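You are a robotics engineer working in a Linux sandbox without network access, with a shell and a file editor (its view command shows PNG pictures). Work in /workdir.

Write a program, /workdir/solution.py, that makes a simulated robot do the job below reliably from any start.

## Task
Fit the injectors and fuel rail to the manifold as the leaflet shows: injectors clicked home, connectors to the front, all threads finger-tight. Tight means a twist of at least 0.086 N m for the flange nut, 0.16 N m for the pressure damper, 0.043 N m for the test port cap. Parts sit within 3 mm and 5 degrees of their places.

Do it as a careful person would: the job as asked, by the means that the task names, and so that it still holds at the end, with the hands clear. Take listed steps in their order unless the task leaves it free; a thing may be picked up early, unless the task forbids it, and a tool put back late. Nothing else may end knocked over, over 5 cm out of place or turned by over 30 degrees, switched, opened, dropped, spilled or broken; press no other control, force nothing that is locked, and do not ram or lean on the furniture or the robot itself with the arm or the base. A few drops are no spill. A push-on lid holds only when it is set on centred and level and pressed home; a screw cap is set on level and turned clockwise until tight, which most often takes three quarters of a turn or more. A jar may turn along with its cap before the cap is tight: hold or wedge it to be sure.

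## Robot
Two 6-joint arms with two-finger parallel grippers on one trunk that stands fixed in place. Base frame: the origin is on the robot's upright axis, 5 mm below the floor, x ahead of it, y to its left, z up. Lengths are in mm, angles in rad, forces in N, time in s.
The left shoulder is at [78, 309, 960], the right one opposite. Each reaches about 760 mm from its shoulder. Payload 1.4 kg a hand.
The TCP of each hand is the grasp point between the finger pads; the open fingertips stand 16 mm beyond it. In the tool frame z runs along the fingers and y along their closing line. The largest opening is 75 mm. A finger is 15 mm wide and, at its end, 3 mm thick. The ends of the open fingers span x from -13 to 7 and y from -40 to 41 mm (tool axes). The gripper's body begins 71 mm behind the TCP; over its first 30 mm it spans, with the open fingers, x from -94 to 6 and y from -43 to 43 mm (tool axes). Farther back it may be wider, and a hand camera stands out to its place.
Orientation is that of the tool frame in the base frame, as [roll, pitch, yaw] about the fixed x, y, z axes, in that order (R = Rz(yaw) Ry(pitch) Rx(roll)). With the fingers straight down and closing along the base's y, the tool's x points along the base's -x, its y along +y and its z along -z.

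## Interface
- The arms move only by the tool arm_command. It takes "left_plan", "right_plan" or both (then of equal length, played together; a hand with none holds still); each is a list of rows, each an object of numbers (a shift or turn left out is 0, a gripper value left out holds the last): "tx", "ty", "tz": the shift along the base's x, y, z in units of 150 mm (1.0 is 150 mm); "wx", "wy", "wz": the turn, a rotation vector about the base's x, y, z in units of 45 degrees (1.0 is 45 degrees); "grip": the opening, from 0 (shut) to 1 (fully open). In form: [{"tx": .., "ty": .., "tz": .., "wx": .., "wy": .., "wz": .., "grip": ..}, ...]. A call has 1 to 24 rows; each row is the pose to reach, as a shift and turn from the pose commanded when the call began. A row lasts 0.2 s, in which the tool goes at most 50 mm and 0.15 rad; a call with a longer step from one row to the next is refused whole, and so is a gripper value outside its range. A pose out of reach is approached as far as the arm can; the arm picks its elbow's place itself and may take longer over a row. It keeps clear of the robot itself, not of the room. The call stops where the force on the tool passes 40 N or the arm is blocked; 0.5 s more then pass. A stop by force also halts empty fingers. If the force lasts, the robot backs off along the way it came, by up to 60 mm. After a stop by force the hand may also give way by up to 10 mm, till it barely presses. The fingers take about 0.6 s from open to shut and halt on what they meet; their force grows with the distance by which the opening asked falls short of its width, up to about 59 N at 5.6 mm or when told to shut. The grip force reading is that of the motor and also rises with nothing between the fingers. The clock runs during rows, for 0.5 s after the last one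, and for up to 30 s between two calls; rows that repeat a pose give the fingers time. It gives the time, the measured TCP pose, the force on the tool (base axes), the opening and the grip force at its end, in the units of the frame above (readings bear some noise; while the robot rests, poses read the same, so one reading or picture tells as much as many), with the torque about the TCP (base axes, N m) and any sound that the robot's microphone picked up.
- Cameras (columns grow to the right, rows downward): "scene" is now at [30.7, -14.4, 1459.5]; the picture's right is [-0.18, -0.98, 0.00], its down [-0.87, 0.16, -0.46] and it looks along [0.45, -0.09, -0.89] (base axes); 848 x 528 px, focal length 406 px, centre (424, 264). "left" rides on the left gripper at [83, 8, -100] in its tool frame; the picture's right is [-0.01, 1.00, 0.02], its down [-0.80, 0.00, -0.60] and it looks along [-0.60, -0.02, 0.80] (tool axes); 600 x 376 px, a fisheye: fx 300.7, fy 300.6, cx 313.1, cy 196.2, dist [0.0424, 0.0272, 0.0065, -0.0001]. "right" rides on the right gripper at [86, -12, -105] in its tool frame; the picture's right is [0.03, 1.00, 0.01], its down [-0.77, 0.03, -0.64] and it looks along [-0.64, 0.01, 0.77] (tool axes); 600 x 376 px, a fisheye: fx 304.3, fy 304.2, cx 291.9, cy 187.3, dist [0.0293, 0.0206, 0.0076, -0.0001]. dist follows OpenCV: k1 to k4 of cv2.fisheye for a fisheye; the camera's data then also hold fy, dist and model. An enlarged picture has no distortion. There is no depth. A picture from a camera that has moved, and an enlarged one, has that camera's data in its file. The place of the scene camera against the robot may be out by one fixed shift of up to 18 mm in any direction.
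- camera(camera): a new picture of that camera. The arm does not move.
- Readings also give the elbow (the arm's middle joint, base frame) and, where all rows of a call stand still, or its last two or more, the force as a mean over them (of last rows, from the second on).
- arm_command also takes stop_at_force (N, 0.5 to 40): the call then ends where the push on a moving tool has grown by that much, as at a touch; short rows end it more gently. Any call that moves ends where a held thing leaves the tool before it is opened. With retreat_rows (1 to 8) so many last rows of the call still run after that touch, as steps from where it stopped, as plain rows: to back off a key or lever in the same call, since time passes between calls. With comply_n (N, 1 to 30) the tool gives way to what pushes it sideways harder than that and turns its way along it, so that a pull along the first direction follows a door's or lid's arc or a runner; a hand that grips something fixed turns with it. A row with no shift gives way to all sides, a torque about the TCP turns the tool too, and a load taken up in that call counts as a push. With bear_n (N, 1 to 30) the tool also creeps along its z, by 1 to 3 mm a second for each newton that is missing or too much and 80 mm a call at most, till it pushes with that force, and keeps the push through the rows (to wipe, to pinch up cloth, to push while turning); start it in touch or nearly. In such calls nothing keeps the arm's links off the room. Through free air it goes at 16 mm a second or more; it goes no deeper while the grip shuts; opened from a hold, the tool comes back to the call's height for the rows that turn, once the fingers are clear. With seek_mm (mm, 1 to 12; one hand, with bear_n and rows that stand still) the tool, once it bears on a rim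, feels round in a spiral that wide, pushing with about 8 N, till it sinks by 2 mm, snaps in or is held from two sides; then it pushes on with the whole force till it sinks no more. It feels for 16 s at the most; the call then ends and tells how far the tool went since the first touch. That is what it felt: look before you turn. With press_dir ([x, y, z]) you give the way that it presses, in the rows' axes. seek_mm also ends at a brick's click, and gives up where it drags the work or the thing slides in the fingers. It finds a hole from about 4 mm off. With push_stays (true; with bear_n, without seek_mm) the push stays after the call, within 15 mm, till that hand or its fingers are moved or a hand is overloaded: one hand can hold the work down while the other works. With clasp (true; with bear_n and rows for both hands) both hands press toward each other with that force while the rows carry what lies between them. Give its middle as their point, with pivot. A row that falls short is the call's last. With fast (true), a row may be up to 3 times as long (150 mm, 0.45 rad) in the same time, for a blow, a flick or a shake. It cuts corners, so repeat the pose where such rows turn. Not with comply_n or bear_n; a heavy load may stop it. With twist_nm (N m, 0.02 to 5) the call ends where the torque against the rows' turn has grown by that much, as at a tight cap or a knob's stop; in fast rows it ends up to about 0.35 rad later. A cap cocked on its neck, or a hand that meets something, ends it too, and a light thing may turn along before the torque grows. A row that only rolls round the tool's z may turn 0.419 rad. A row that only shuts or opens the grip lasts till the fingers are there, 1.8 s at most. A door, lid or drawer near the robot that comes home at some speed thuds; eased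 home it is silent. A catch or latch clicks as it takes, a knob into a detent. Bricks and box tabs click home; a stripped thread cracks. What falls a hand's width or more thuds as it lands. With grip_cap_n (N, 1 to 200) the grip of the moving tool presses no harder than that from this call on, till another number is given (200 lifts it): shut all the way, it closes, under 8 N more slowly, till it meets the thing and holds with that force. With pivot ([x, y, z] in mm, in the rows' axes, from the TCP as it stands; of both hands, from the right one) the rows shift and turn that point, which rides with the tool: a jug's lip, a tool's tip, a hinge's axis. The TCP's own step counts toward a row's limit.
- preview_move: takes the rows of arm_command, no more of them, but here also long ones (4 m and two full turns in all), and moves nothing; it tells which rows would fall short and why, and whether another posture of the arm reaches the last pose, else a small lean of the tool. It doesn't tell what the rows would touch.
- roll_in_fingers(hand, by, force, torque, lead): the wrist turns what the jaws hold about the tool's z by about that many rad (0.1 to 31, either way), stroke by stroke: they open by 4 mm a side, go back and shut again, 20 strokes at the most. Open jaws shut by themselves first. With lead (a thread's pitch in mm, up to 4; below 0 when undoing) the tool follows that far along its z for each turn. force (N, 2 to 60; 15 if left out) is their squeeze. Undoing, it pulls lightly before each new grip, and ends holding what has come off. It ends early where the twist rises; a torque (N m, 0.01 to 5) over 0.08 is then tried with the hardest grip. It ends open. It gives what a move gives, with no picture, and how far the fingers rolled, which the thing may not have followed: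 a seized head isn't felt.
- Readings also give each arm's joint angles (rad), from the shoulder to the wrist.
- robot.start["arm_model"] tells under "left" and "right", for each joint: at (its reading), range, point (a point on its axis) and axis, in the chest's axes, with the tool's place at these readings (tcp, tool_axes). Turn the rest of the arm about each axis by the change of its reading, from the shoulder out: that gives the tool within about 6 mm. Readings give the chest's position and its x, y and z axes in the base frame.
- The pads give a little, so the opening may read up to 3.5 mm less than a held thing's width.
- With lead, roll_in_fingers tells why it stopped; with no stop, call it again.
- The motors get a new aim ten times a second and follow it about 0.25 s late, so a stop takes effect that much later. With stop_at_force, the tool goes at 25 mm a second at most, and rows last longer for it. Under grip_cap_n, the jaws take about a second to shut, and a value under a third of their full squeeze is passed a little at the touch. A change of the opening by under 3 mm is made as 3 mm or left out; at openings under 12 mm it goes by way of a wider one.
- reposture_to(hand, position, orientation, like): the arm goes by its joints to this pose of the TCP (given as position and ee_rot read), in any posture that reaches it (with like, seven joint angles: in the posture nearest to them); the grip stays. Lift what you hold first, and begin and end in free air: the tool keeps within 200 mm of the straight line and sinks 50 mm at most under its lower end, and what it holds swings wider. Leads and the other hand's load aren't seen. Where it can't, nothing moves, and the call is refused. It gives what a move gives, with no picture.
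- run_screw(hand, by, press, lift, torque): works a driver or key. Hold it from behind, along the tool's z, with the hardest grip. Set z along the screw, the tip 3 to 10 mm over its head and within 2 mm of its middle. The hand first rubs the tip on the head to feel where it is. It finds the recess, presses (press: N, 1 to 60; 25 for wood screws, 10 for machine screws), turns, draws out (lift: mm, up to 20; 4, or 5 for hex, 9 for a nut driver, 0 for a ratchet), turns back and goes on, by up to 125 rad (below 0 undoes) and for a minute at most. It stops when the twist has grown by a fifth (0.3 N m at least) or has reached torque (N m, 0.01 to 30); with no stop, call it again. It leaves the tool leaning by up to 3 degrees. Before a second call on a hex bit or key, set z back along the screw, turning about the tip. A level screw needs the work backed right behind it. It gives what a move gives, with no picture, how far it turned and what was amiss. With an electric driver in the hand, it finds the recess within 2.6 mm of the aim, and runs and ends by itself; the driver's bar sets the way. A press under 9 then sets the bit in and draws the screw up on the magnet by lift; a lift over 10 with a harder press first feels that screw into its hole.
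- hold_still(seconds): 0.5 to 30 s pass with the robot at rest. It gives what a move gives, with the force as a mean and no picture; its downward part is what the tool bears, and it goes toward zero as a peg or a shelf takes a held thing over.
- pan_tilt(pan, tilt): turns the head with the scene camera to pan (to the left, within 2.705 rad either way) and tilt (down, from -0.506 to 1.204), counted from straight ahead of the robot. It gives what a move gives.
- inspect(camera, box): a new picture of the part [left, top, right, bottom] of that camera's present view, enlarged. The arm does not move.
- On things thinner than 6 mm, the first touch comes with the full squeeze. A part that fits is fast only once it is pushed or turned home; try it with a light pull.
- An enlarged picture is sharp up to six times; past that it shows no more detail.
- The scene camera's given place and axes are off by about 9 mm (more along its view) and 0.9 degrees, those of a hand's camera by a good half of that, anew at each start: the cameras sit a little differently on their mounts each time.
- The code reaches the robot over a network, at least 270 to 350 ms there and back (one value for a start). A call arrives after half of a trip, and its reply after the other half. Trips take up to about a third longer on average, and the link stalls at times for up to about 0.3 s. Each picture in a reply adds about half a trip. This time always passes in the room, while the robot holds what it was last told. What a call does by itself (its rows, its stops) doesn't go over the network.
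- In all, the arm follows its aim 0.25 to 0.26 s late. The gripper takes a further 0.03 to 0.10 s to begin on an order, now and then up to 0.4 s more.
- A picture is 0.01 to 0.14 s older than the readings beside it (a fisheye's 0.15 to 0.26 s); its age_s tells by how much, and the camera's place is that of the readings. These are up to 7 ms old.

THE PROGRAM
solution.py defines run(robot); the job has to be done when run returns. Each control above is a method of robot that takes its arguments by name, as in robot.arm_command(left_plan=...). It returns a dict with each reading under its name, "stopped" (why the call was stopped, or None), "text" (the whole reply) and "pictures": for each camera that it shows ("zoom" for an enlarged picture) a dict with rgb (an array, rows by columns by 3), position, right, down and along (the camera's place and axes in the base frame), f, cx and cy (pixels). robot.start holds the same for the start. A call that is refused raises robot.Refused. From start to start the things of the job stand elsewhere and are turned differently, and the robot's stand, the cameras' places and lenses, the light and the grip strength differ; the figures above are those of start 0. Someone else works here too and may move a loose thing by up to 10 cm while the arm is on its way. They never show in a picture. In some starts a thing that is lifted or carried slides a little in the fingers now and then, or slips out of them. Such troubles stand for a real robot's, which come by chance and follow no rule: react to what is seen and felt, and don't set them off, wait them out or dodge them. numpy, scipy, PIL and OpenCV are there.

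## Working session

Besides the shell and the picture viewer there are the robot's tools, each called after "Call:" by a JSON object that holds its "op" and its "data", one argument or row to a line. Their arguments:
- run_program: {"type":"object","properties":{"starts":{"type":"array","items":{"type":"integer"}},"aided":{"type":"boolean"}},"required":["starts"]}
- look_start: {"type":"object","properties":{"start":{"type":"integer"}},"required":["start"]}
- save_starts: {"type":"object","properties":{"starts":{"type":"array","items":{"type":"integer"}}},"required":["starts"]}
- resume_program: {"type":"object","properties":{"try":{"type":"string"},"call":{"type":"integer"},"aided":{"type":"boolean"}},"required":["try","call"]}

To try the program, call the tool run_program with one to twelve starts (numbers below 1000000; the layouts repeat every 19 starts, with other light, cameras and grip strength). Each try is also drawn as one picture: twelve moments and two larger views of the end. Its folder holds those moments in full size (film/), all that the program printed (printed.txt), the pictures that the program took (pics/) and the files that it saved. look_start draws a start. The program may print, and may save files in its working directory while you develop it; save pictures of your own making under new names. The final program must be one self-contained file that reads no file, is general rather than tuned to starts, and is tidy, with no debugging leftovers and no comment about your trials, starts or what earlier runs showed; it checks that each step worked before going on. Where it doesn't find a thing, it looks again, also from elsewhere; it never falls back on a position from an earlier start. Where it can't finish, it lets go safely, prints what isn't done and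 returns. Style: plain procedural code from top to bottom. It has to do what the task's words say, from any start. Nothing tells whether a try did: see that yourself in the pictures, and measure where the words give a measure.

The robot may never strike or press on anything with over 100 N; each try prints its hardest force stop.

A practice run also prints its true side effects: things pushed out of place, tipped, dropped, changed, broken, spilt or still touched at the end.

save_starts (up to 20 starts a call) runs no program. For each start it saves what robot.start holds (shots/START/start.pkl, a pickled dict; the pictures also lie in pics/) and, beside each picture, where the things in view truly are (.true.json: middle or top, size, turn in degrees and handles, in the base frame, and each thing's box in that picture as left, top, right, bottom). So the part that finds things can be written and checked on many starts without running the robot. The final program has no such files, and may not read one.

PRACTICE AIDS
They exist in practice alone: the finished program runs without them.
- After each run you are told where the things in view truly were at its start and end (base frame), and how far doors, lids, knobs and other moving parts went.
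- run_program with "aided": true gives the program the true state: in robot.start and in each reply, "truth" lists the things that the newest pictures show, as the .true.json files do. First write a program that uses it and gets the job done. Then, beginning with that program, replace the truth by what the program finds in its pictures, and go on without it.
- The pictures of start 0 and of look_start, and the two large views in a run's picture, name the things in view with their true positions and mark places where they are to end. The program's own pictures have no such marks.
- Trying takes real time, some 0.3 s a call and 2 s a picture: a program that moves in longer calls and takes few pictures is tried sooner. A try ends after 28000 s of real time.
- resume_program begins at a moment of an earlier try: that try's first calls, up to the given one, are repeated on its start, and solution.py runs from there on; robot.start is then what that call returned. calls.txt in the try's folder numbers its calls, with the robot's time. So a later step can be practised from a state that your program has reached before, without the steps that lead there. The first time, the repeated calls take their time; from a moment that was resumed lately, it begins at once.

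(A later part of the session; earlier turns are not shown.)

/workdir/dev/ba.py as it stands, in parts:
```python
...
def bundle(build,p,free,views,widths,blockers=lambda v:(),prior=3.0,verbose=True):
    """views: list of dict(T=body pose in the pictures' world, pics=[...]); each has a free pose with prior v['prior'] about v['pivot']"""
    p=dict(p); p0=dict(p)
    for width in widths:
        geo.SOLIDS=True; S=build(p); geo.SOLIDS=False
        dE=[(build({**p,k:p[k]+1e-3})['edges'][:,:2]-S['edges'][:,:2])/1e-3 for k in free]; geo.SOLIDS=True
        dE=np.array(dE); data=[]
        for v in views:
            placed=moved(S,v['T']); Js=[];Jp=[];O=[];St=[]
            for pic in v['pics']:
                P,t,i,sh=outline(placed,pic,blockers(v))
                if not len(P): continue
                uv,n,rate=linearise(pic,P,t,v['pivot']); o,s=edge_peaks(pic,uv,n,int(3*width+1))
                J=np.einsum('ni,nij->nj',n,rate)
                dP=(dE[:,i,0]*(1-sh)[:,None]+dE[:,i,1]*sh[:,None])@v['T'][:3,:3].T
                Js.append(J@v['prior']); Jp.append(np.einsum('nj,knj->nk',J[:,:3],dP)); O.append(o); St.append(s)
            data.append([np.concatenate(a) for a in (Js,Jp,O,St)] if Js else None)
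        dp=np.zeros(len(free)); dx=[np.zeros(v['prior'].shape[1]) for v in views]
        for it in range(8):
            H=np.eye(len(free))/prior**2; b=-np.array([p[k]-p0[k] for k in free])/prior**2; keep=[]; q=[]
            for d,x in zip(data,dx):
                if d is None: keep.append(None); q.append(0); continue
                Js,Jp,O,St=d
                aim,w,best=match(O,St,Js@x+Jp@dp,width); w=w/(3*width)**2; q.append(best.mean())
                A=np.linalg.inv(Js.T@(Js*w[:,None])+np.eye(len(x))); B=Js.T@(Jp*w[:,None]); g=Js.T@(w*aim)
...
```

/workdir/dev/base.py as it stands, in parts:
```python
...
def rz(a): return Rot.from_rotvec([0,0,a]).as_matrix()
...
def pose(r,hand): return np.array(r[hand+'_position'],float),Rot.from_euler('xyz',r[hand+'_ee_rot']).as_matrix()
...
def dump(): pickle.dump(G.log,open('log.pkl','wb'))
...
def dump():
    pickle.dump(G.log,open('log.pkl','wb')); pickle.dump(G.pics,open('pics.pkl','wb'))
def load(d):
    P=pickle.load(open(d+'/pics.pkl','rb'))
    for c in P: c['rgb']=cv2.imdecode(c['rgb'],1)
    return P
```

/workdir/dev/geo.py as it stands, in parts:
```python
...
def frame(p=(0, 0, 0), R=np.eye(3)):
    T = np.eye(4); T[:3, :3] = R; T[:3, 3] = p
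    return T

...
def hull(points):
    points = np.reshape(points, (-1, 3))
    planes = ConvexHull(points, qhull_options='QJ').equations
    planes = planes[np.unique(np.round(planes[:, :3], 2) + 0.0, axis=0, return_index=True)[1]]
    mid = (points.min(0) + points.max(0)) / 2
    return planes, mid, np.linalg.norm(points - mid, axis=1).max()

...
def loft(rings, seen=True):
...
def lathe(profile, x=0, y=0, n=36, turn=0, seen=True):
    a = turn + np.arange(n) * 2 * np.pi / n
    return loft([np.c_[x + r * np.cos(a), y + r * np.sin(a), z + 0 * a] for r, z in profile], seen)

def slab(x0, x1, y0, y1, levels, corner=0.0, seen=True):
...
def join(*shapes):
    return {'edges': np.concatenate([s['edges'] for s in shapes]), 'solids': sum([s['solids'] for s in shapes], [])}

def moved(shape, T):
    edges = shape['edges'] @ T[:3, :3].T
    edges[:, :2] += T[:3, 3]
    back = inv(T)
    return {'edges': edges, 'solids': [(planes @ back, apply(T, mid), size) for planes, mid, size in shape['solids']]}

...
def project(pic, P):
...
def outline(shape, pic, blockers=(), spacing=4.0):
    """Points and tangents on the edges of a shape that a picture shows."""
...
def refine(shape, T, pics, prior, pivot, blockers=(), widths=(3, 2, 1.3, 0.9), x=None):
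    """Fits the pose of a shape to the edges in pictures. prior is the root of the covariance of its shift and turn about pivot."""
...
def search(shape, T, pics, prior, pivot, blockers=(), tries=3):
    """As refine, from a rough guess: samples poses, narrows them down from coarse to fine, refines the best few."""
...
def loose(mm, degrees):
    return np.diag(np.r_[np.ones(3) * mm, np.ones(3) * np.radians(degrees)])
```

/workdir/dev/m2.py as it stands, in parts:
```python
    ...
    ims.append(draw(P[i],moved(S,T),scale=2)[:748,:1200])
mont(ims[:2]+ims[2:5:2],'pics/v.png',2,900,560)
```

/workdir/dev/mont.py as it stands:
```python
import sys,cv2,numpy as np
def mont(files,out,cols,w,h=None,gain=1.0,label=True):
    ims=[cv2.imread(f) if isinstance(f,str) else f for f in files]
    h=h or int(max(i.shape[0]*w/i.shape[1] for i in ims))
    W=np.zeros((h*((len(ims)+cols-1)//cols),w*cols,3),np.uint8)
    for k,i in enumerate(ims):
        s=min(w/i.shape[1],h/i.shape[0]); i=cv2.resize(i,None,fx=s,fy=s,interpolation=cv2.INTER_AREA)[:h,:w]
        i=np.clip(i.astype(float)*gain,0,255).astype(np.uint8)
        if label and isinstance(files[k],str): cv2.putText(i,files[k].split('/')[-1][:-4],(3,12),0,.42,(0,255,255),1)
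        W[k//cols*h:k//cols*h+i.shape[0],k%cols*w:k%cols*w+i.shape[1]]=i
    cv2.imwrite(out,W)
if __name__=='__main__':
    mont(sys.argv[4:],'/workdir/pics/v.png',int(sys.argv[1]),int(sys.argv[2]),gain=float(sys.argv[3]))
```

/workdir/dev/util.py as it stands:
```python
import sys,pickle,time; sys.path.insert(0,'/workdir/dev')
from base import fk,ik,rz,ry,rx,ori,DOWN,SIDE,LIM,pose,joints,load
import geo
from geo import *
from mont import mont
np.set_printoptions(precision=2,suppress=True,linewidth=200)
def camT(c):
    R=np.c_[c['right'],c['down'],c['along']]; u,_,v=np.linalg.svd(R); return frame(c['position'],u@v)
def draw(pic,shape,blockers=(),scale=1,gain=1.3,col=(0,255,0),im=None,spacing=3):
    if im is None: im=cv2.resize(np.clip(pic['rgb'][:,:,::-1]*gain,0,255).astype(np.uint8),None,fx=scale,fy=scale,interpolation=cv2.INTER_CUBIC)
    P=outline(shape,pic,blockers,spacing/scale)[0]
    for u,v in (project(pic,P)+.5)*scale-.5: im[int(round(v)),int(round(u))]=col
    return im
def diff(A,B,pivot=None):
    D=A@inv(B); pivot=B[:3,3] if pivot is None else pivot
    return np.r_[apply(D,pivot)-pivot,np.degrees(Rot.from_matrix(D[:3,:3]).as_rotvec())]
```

Call:
{"op": "run_program", "data": {
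  "starts": [2,10],
  "aided": true
}}

```text
start 2: the program ran to its end; ended at 454 s after 362 calls; force stops 0; side effects: none; picture: runs/006_start2/film.png
truly, at the start (base frame, mm): injector seal middle [504.0, 194.0, 738.0], turned 0.0 degrees; injector seal middle [323.0, -443.0, 738.0], turned -85.0 degrees; injector seal middle [317.0, -249.0, 738.0], turned -5.0 degrees; injector seal middle [697.0, 116.0, 738.0], turned -57.0 degrees; fuel rail middle [398.0, -132.0, 760.0], turned -97.0 degrees; rail spacer middle [362.0, -502.0, 744.0], turned 119.0 degrees; rail spacer middle [493.0, -368.0, 744.0], turned 19.0 degrees; orange injector middle [406.0, 130.0, 741.0], turned -132.0 degrees; orange injector middle [507.0, 105.0, 774.0], turned -179.0 degrees; orange injector middle [550.0, 99.0, 774.0], turned -161.0 degrees; orange injector middle [598.0, 94.0, 774.0], turned -175.0 degrees; flange nut middle [543.0, 240.0, 737.0], turned 86.0 degrees; flange nut middle [495.0, -515.0, 737.0], turned 12.0 degrees; pressure damper middle [367.0, -366.0, 751.0], turned -75.0 degrees; test port cap middle [456.0, 207.0, 740.0], turned 55.0 degrees
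truly, at the end (base frame, mm): injector seal middle [504.0, 194.0, 738.0], turned 0.0 degrees; injector seal middle [323.0, -443.0, 738.0], turned -85.0 degrees; injector seal middle [317.0, -249.0, 738.0], turned -5.0 degrees; injector seal middle [697.0, 116.0, 738.0], turned -57.0 degrees; fuel rail middle [398.0, -132.0, 760.0], turned -97.0 degrees; rail spacer middle [362.0, -502.0, 744.0], turned 119.0 degrees; rail spacer middle [493.0, -368.0, 744.0], turned 19.0 degrees; orange injector middle [406.0, 130.0, 741.0], turned -132.0 degrees; orange injector middle [507.0, 105.0, 774.0], turned -179.0 degrees; orange injector middle [550.0, 99.0, 774.0], turned -161.0 degrees; orange injector middle [598.0, 94.0, 774.0], turned -175.0 degrees; flange nut middle [543.0, 240.0, 737.0], turned 86.0 degrees; flange nut middle [495.0, -515.0, 737.0], turned 12.0 degrees; pressure damper middle [367.0, -366.0, 751.0], turned -75.0 degrees; test port cap middle [456.0, 207.0, 740.0], turned 55.0 degrees
real 299.9250957965851

start 10: the program ran to its end; ended at 386 s after 308 calls; force stops 0; side effects: none; picture: runs/006_start10/film.png
truly, at the start (base frame, mm): injector seal middle [348.0, 184.0, 746.0], turned 176.0 degrees; injector seal middle [536.0, -239.0, 746.0], turned -123.0 degrees; injector seal middle [641.0, -339.0, 746.0], turned -37.0 degrees; injector seal middle [357.0, 289.0, 746.0], turned -33.0 degrees; fuel rail middle [419.0, -32.0, 768.0], turned -86.0 degrees; rail spacer middle [474.0, -375.0, 752.0], turned -155.0 degrees; orange injector middle [435.0, 217.0, 782.0], turned -156.0 degrees; orange injector middle [482.0, 221.0, 782.0], turned -168.0 degrees; orange injector middle [526.0, 224.0, 782.0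], turned -150.0 degrees; orange injector middle [573.0, 228.0, 782.0], turned -164.0 degrees; flange nut middle [632.0, 188.0, 745.0], turned 139.0 degrees; flange nut middle [419.0, -341.0, 745.0], turned -18.0 degrees; pressure damper middle [470.0, -290.0, 759.0], turned 1.0 degrees; test port cap middle [349.0, 382.0, 748.0], turned -111.0 degrees
truly, at the end (base frame, mm): injector seal middle [348.0, 184.0, 746.0], turned 176.0 degrees; injector seal middle [536.0, -239.0, 746.0], turned -123.0 degrees; injector seal middle [641.0, -339.0, 746.0], turned -37.0 degrees; injector seal middle [357.0, 289.0, 746.0], turned -33.0 degrees; fuel rail middle [419.0, -32.0, 768.0], turned -86.0 degrees; rail spacer middle [474.0, -375.0, 752.0], turned -155.0 degrees; orange injector middle [435.0, 217.0, 782.0], turned -156.0 degrees; orange injector middle [482.0, 221.0, 782.0], turned -168.0 degrees; orange injector middle [526.0, 224.0, 782.0], turned -150.0 degrees; orange injector middle [573.0, 228.0, 782.0], turned -164.0 degrees; flange nut middle [632.0, 188.0, 745.0], turned 139.0 degrees; flange nut middle [419.0, -341.0, 745.0], turned -18.0 degrees; pressure damper middle [470.0, -290.0, 759.0], turned 1.0 degrees; test port cap middle [349.0, 382.0, 748.0], turned -111.0 degrees
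real 257.73045444488525
```

```bash
cd /workdir; cat > dev/t.py <<'EOF'
from util import *
P=load('runs/006_start2')
mont([P[i]['rgb'][:,:,::-1] for i in (1,4,7,13,16,14)],'pics/v.png',3,520,gain=1.6)
for run in ('006_start2','006_start10'):
    P=load('runs/'+run); print(run,[(i,tuple(int(v) for v in c['target'])) for i,c in enumerate(P) if 'target' in c])
ims=[]
P=load('runs/006_start2')
for i,c in enumerate(P):
    if 'target' in c:
        im=c['rgb'][::-1,::-1,::-1].copy(); cv2.putText(im,str(i),(5,50),0,2,(0,255,255),4); ims.append(im)
mont(ims,'pics/w.png',10,180,gain=1.2)
EOF
python3 dev/t.py
```

```text
006_start2 [(35, (0, -130, 41)), (37, (0, -130, 41)), (39, (0, -130, 41)), (41, (37, -86, 119)), (43, (37, -86, 119)), (45, (-19, -180, 9)), (47, (-19, -180, 9)), (49, (-87, -139, 34)), (51, (-87, -139, 34)), (53, (-87, -139, 34)), (55, (-69, -86, 29)), (57, (-69, -86, 29)), (59, (-110, -305, 5)), (61, (-110, -305, 5)), (63, (-110, -305, 5)), (65, (-110, -305, 5)), (67, (-140, -113, 5)), (69, (-140, -113, 5)), (71, (-140, -113, 5)), (73, (-140, -113, 5)), (75, (-65, -359, 11)), (77, (-65, -359, 11)), (79, (-65, -359, 11)), (81, (-65, -359, 11)), (83, (48, -210, 11)), (85, (48, -210, 11)), (87, (48, -210, 11)), (89, (48, -210, 11)), (91, (-76, -224, 18)), (93, (-76, -224, 18)), (95, (-76, -224, 18)), (97, (-76, -224, 18)), (99, (0, 130, 41)), (101, (0, 130, 41)), (103, (0, 130, 41)), (105, (37, 86, 119)), (107, (37, 86, 119)), (109, (-20, 179, 9)), (111, (-20, 179, 9)), (113, (-88, 149, 34)), (115, (-88, 149, 34)), (117, (-88, 149, 34)), (119, (-70, 86, 29)), (121, (-70, 86, 29)), (123, (-88, 0, 19)), (125, (-88, 0, 19)), (127, (0, 260, 44)), (129, (0, 260, 44)), (131, (-8, 348, 5)), (133, (-8, 348, 5)), (135, (-8, 348, 5)), (137, (-8, 348, 5)), (139, (-98, 273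, 8)), (141, (-98, 273, 8)), (143, (-98, 273, 8)), (145, (-98, 273, 8)), (147, (-58, 355, 7)), (149, (-58, 355, 7)), (151, (-58, 355, 7)), (153, (-58, 355, 7))]
006_start10 [(17, (0, -130, 42)), (19, (0, -130, 42)), (21, (0, -130, 42)), (23, (37, -87, 120)), (25, (37, -87, 120)), (27, (-20, -180, 10)), (29, (-20, -180, 10)), (31, (-88, -140, 35)), (33, (-88, -140, 35)), (35, (-88, -140, 35)), (37, (-70, -87, 30)), (39, (-70, -87, 30)), (41, (27, -202, 6)), (43, (27, -202, 6)), (45, (27, -202, 6)), (47, (27, -202, 6)), (49, (-43, -334, 12)), (51, (-43, -334, 12)), (53, (-43, -334, 12)), (55, (-43, -334, 12)), (57, (-95, -296, 5)), (59, (-95, -296, 5)), (61, (-95, -296, 5)), (63, (-95, -296, 5)), (65, (-41, -248, 19)), (67, (-41, -248, 19)), (69, (-41, -248, 19)), (71, (-41, -248, 19)), (73, (0, 130, 42)), (75, (0, 130, 42)), (77, (0, 130, 42)), (79, (37, 87, 120)), (81, (37, 87, 120)), (83, (-20, 180, 10)), (85, (-20, 180, 10)), (87, (-87, 150, 35)), (89, (-87, 150, 35)), (91, (-87, 150, 35)), (93, (-70, 87, 30)), (95, (-70, 87, 30)), (97, (-87, 0, 20)), (99, (-87, 0, 20)), (101, (0, 260, 45)), (103, (0, 260, 45)), (105, (-130, 232, 6)), (107, (-130, 232, 6)), (109, (-130, 232, 6)), (111, (-130, 232, 6)), (113, (-113, 336, 6)), (115, (-113, 336, 6)), (117, (-113, 336, 6)), (119, (-113, 336, 6)), (121, (-41, 259, 42)), (123, (-41, 259, 42)), (125, (-41, 259, 42)), (127, (-41, 259, 42))]
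```

View /workdir/pics/v.png

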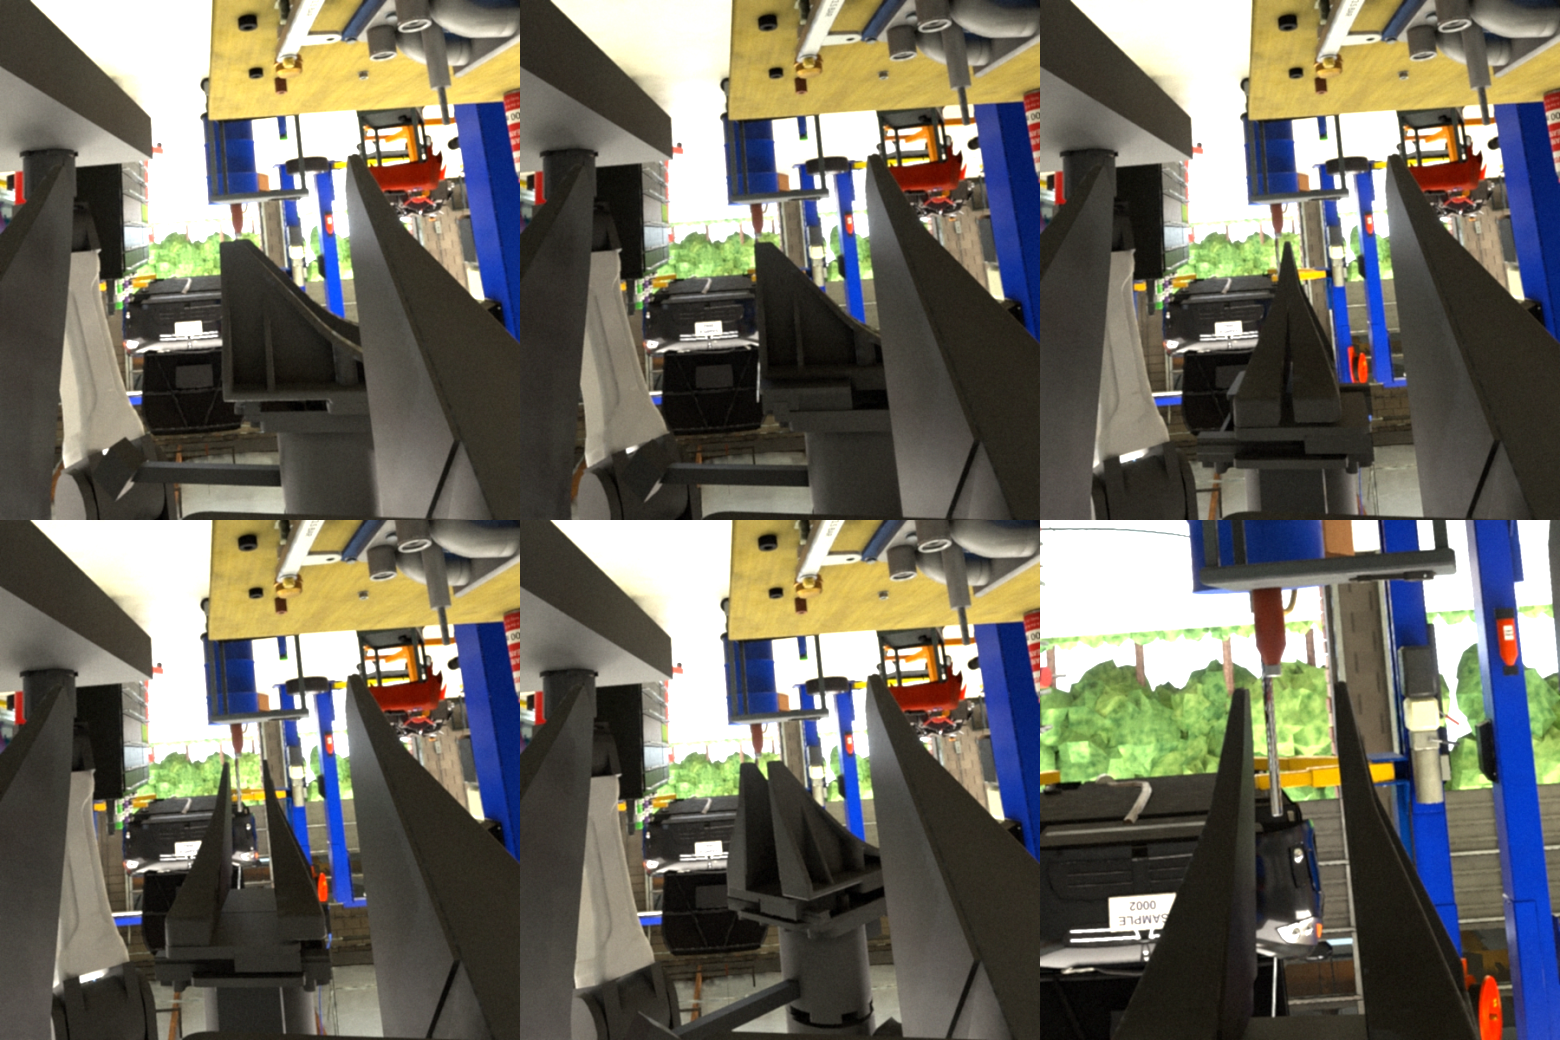

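View /workdir/pics/w.png

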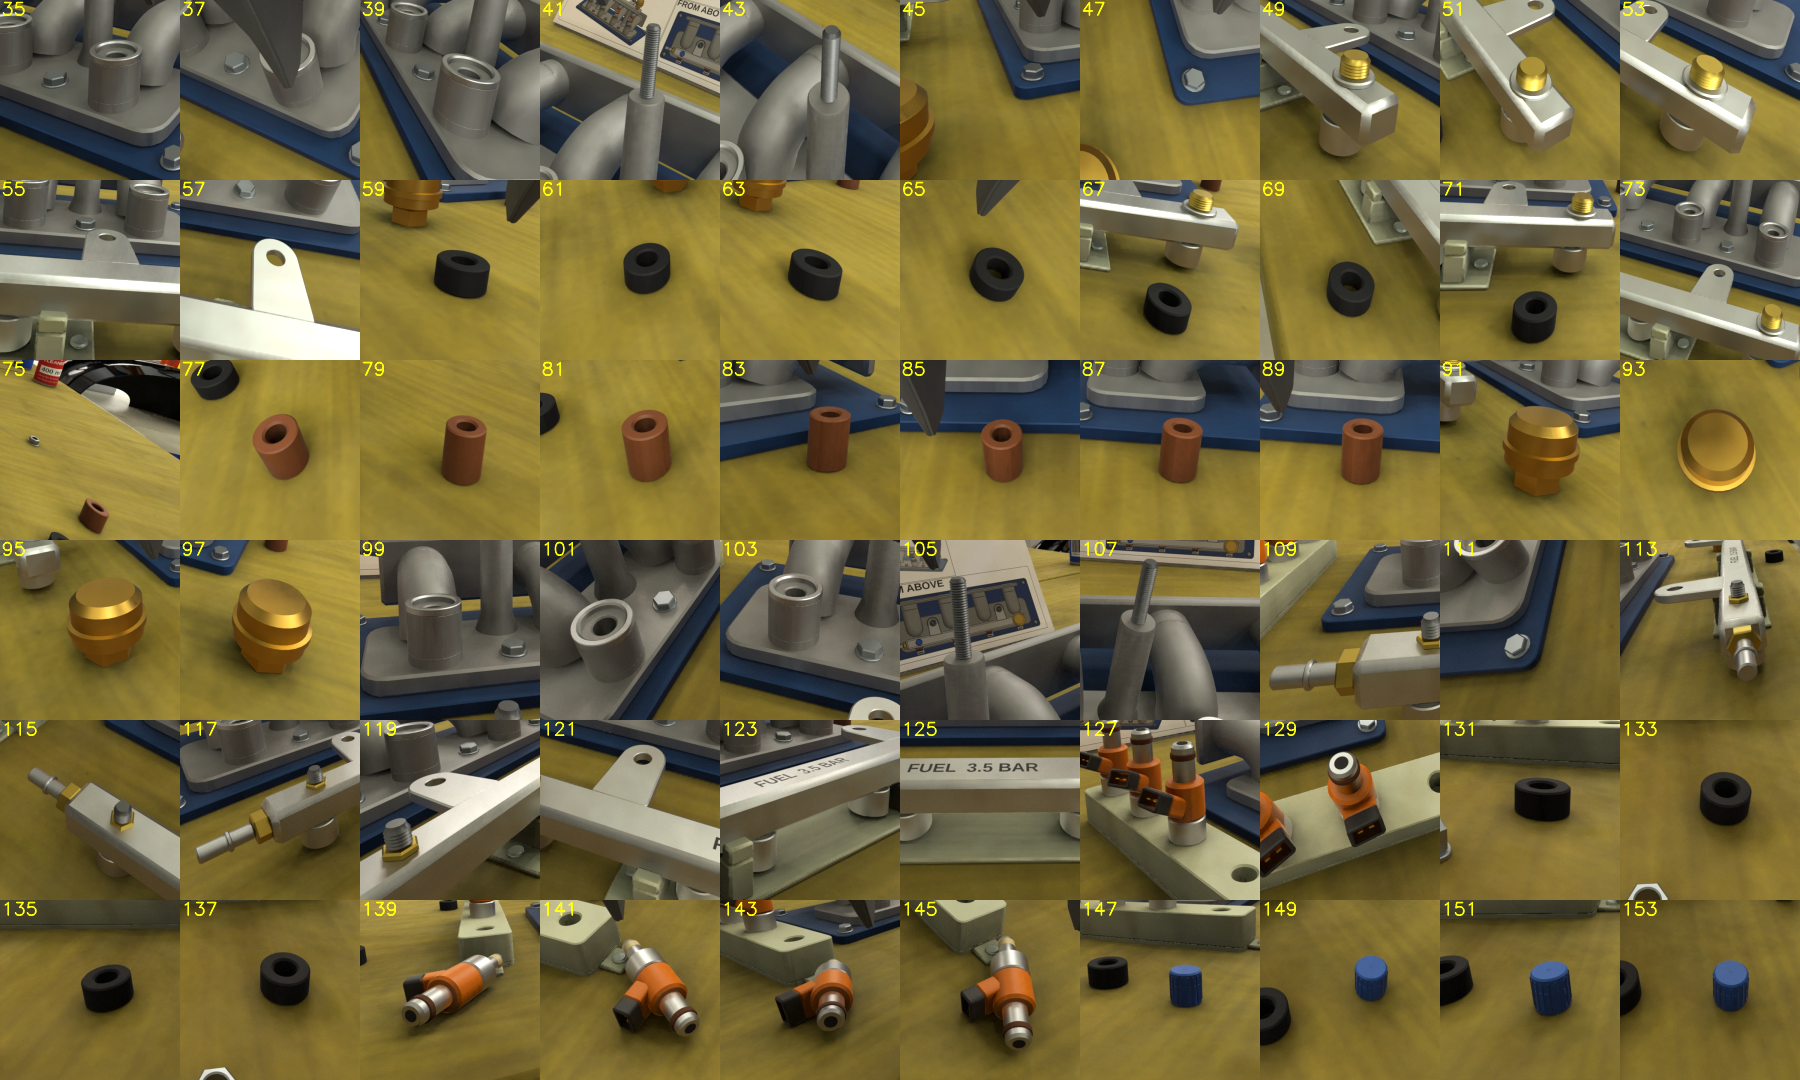

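```bash
cd /workdir; cat > dev/t.py <<'EOF'
from util import *
P=load('runs/006_start2'); Q=load('runs/006_start10')
f=lambda c,x=0,y=0,w=600: np.ascontiguousarray(c['rgb'][::-1,::-1,::-1][y:y+w,x:x+w])
mont([f(P[101]),f(P[49]),f(P[117]),f(P[145],130,80,450),f(Q[121]),f(P[139],100,100,450),f(P[91],180,100,380),f(Q[57],200,150,300),f(P[109]),f(P[55]),f(P[113]),f(P[105])],'pics/v.png',4,450,gain=1.3)
EOF
python3 dev/t.py
```

```text
(no output)
```

View /workdir/pics/v.png

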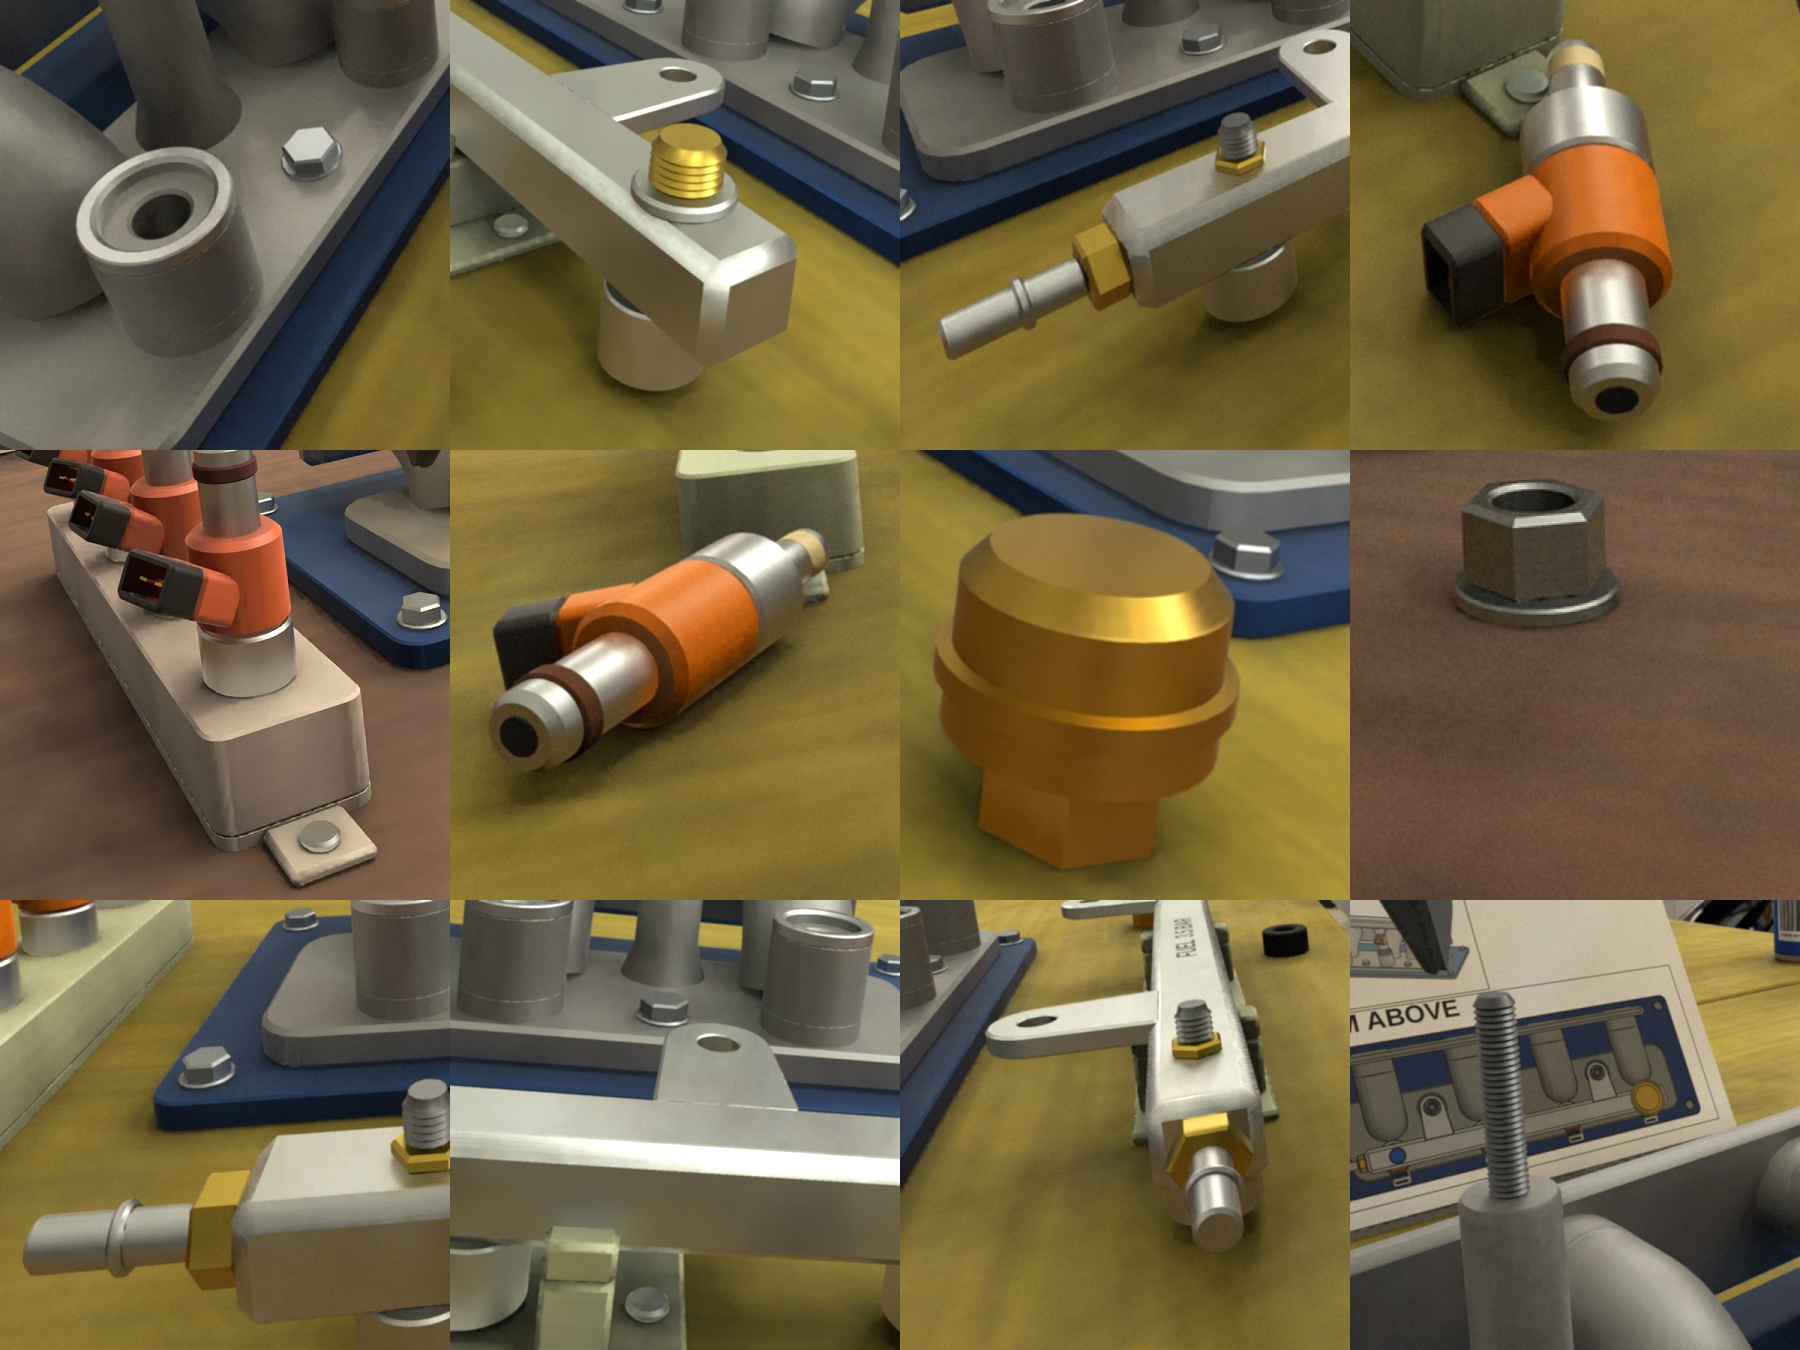

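```bash
cd /workdir; python3 - <<'EOF'
s=open('dev/ba.py').read()
s=s.replace("from util import *","from util import *\nfrom scipy.spatial import cKDTree")
s=s.replace("                J=np.einsum('ni,nij->nj',n,rate)\n","""                J=np.einsum('ni,nij->nj',n,rate)
                tree=cKDTree(project(pic,outline(placed,pic,blockers(v),1.5)[0])); a,b=np.nonzero(s>0)
                near=tree.query(uv[a]+o[a,b][:,None]*n[a])[0]; s[a,b]*=near>np.abs(o[a,b])-0.3
""")
s=s.replace("            for pic in v['pics']:\n","            for pic in v['pics']:\n                pic.pop('tones',None)\n").replace("J=np.einsum('ni,nij->nj',n,rate)\n","J=np.einsum('ni,nij->nj',n,rate); pic.pop('tones',None)\n")
s+='''
def clean(c):
    for k in list(c):
        if k=='tones' or k[0]=='maps': del c[k]
'''
open('dev/ba.py','w').write(s)
EOF
cat > dev/model.py <<'EOF'
from util import *
PM=dict(px0=-31,px1=105.7,py=192.4,ph=8,pc=8,pb=.7,fx0=-18.2,fx1=56.3,fy=169.8,fh=17.5,fc=14,fb=1.2,pitch=87,br=14.7,bh=50.2,bi=12,bb=.7,bd=1.2,
 cbx0=-18.7,cbx1=94.4,cby=180.7,wr=7,wh=1,hr=6,hh=6,hb=.8,fbx=-1.7,sx=37.5,sy=87,pr=9.5,pb2=10,pr0=13.5,ph0=32,pt=102.2,sr=3.9,st=142,sc=1.2,kx0=91,kx1=99.8,ky=159.2,kh=69.6,kb=1.5,kz=23.6,rx=28,rr=17,rz=45,rR=28)
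def manifold(p):
    g=type('P',(),p)
    parts=[slab(g.px0,g.px1,-g.py,g.py,[(0,0),(0,g.ph-g.pb),(g.pb,g.ph)],g.pc),slab(g.fx0,g.fx1,-g.fy,g.fy,[(0,g.ph),(0,g.fh-g.fb),(g.fb,g.fh)],g.fc)]
    for k in (-1.5,-.5,.5,1.5):
        parts.append(lathe([(g.br,g.fh),(g.br,g.bh-g.bb),(g.br-g.bb,g.bh),(g.bi,g.bh)],0,k*g.pitch))
        a=np.arange(24)*np.pi/12
        rings=[]
        for t in np.linspace(0,np.pi/2,6):
            r=g.rR-g.rr*np.cos(a); rings.append(np.c_[g.rx+g.rR-r*np.cos(t),k*g.pitch+g.rr*np.sin(a),g.rz-g.rR+r*np.sin(t)])
        rings.append(rings[-1]*[0,1,1]+[g.kx0,0,0])
        parts.append(loft(rings,seen=False))
    for x,y,z in [(x,y,g.ph) for x in (g.cbx0,g.cbx1) for y in (-g.cby,g.cby)]+[(g.fbx,k*g.pitch,g.fh) for k in (-1,0,1)]:
        parts+=[lathe([(g.wr,z),(g.wr,z+g.wh)],x,y,24),lathe([(g.hr,z+g.wh),(g.hr,z+g.hh-g.hb),(g.hr-g.hb,z+g.hh)],x,y,6,turn=np.pi/2)]
    for s in (-1,1):
        parts+=[lathe([(g.pr0,g.fh),(g.pb2,g.ph0),(g.pr,g.pt)],g.sx,s*g.sy),lathe([(g.sr,g.pt),(g.sr,g.st-g.sc),(g.sr-g.sc,g.st)],g.sx,s*g.sy,24)]
    parts.append(slab(g.kx0,g.kx1,-g.ky,g.ky,[(0,g.kz),(0,g.kh-g.kb),(g.kb,g.kh)]))
    return join(*parts)
def rough_hand(w):
    out=[]
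    for s in (-1,1):
        out.append(hull([[x,s*(w/2+y),z] for x,y,z in [(10,-3,19),(-12,-3,19),(10,7,19),(-12,7,19),(10,-3,-60),(-75,-3,-60),(10,30,-60),(-75,30,-60)]]))
    out.append(hull([[x,y,z] for x in (9,-94) for y in(-60,60) for z in(-54,-110)]))
    return {'edges':np.zeros((0,4,3)),'solids':out}
def handT(c): return frame(*pose(c['r'],c['cam']))
def hand_blockers(v):
    c=v['pics'][0]
    return () if c['cam']=='scene' else moved(rough_hand(c['r'][c['cam']+'_gripper_width']),handT(c))['solids']
RUNS={'005_start0':([432,-40,745.],4,7),'005_start3':([378,51,734.],4,7),'006_start2':([398,-132,732.],-7,34),'006_start10':([419,-32,740.],4,16)}
EOF
cat > dev/m3.py <<'EOF'
from model import *
from ba import *
S=manifold(PM); views=[]
for run,(o,yaw,i0) in RUNS.items():
    P=load('runs/'+run)
    for c in P: c['T']=camT(c)
    M=frame(np.array(o)+rz(np.radians(yaw))@[74.4,-12,0],rz(np.radians(yaw)))
    if i0==7:
        T,q,n=search(S,M,[P[1]],loose(8,1),M[:3,3]+[0,0,20]); print(q)
        views.append(dict(T=T,pics=P[1:7],pivot=M[:3,3],prior=loose(10,2),run=run,M=M,i=1))
    for i in range(i0,len(P),2):
        v=dict(pics=P[i:i+2],pivot=P[i]['T'][:3,3],prior=loose(10,2),run=run,M=M,i=i+1)
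        T,q,n=search(S,M,[P[i]],loose(10,2.5),P[i]['T'][:3,3],hand_blockers(v))
        T,q,n=refine(S,T,P[i:i+2],loose(2,.5),P[i]['T'][:3,3],hand_blockers(v),widths=(2,1.5,1))
        print(f'{q:.2f}',end=' '); v['T']=T
        if q>.4: views.append(v)
        clean(P[i]); clean(P[i+1])
free=[k for k in PM if k not in('pitch','rx','rr','rz','rR','bd')]
p=bundle(manifold,PM,free,views,[2,2,1.5,1.5,1,1,1,1],hand_blockers,prior=1)
for v in views:
    for c in v['pics']: clean(c)
pickle.dump((p,views),open('dev/ba1.pkl','wb'))
EOF
time python3 dev/m3.py
```

```text
0.6063674561258631
0.50 0.55 0.56 0.51 0.52 0.54 0.55 0.52 0.52 0.57 0.45 0.49 0.57 0.55 0.47 0.51 0.56 0.56 0.59 0.59 0.57 0.57 0.58 0.55 0.50 0.59 0.61 0.61 0.56 0.55 0.58 0.55 0.49 0.58 0.58 0.58 0.6072055066003329
0.52 0.51 0.56 0.56 0.58 0.53 0.53 0.54 0.53 0.53 0.57 0.51 0.50 0.57 0.57 0.50 0.52 0.52 0.56 0.53 0.57 0.57 0.58 0.58 0.57 0.54 0.55 0.56 0.52 0.48 0.56 0.57 0.54 0.56 0.60 0.56 0.44 0.33 0.42 0.39 0.43 0.41 0.36 0.37 0.46 0.43 0.34 0.48 0.34 0.46 0.36 0.07 0.41 0.46 0.40 0.45 0.50 0.48 0.41 0.45 0.36 0.45 0.36 0.39 0.33 0.43 0.43 0.44 0.39 0.41 0.44 0.40 0.45 0.43 0.43 0.44 0.50 0.40 0.35 0.45 0.40 0.43 0.37 0.51 0.36 0.22 0.36 0.30 0.40 0.46 0.36 0.46 0.17 0.34 0.38 0.44 0.49 0.40 0.47 0.44 0.44 0.36 0.46 0.34 0.52 0.52 0.39 0.53 0.36 0.46 0.38 0.28 0.42 0.45 0.47 0.44 0.32 0.49 0.43 0.45 0.41 0.43 0.45 0.47 0.49 0.49 0.49 0.46 0.48 0.47 0.48 0.45 0.47 0.49 0.36 0.61 0.42 0.55 0.23 0.44 0.45 0.57 0.35 0.53 0.47 0.48 0.28 0.50 0.45 0.44 0.38 0.56 width 2 q 0.572 0.405 step 1.85
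width 2 q 0.575 0.389 step 0.68
width 1.5 q 0.548 0.355 step 0.5
width 1.5 q 0.548 0.371 step 0.12
width 1 q 0.503 0.328 step 0.3
width 1 q 0.507 0.329 step 0.12
width 1 q 0.508 0.333 step 0.04
width 1 q 0.509 0.318 step 0.03
dict(px0=-29.88, px1=108.06, py=192.92, ph=7.30, pc=8.27, pb=0.79, fx0=-17.81, fx1=57.47, fy=170.05, fh=17.89, fc=14.05, fb=1.56, pitch=87.00, br=14.77, bh=52.12, bi=12.00, bb=2.21, bd=1.20, cbx0=-17.84, cbx1=96.43, cby=180.88, wr=7.42, wh=1.26, hr=6.09, hh=5.82, hb=0.72, fbx=-1.67, sx=37.59, sy=87.00, pr=9.76, pb2=10.50, pr0=13.81, ph0=28.88, pt=102.15, sr=3.84, st=141.17, sc=1.04, kx0=90.85, kx1=100.90, ky=159.47, kh=72.16, kb=2.99, kz=23.65, rx=28.00, rr=17.00, rz=45.00, rR=28.00)
loose: {'bi': 1.0, 'ph0': 0.34}
real	2m2.877s
user	2m46.795s
sys	0m1.072s
```

```bash
cd /workdir; sed -i 's/(g.br-g.bb,g.bh),(g.bi,g.bh)\]/(g.br-g.bb,g.bh),(g.bi,g.bh),(g.bj,g.bh-g.bd)]/; s/bi=12,bb/bi=12,bj=11.2,bb/' dev/model.py
cat > dev/m4.py <<'EOF'
from model import *
from ba import *
p,views=pickle.load(open('dev/ba1.pkl','rb'))
p.update(bb=.7,bj=11.2,bi=12.2,bd=1.0,bh=51.5,ph=8,fh=18,pb=.5,kb=1.5,kh=71)
near=[v for v in views if v['run'][:3]=='006' or v['i']==1 or v['i']%6==0]
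free=[k for k in p if k not in('pitch','rx','rr','rz','rR','pb')]
p=bundle(manifold,p,free,near,[2,2,2,1.5,1.5,1.5,1,1,1],hand_blockers,prior=1)
S=manifold(p); ims=[]
for v in views:
    if (v['run'],v['i']) in [('006_start2',i) for i in (35,101,99,105,109,87,39,43)]+[('006_start10',i) for i in (17,21,73,75,27,79)]:
        ims.append(draw(v['pics'][1],moved(S,v['T']),hand_blockers(v),spacing=2)[::-1,::-1])
mont(ims[:6],'pics/v.png',3,600)
pickle.dump((p,views),open('dev/ba2.pkl','wb'))
EOF
time python3 dev/m4.py
```

```text
width 2 q 0.54 0.372 step 0.61
width 2 q 0.556 0.373 step 0.89
width 2 q 0.559 0.382 step 0.31
width 1.5 q 0.533 0.35 step 0.33
width 1.5 q 0.537 0.353 step 0.07
width 1.5 q 0.538 0.347 step 0.04
width 1 q 0.491 0.313 step 0.14
width 1 q 0.495 0.335 step 0.05
width 1 q 0.496 0.34 step 0.06
dict(px0=-29.96, px1=107.73, py=192.85, ph=7.22, pc=8.22, pb=0.50, fx0=-17.84, fx1=57.31, fy=170.09, fh=17.90, fc=14.03, fb=1.55, pitch=87.00, br=14.84, bh=50.53, bi=12.10, bb=0.43, bd=0.92, cbx0=-17.91, cbx1=96.30, cby=180.92, wr=7.29, wh=1.26, hr=6.07, hh=5.90, hb=0.73, fbx=-2.21, sx=37.60, sy=87.00, pr=9.77, pb2=10.51, pr0=13.85, ph0=28.09, pt=102.19, sr=3.86, st=141.22, sc=1.06, kx0=91.01, kx1=101.03, ky=159.45, kh=71.93, kb=3.00, kz=23.22, rx=28.00, rr=17.00, rz=45.00, rR=28.00, bj=10.96)
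loose: {'ph0': 0.35}
real	1m1.032s
user	1m6.858s
sys	0m0.619s
```

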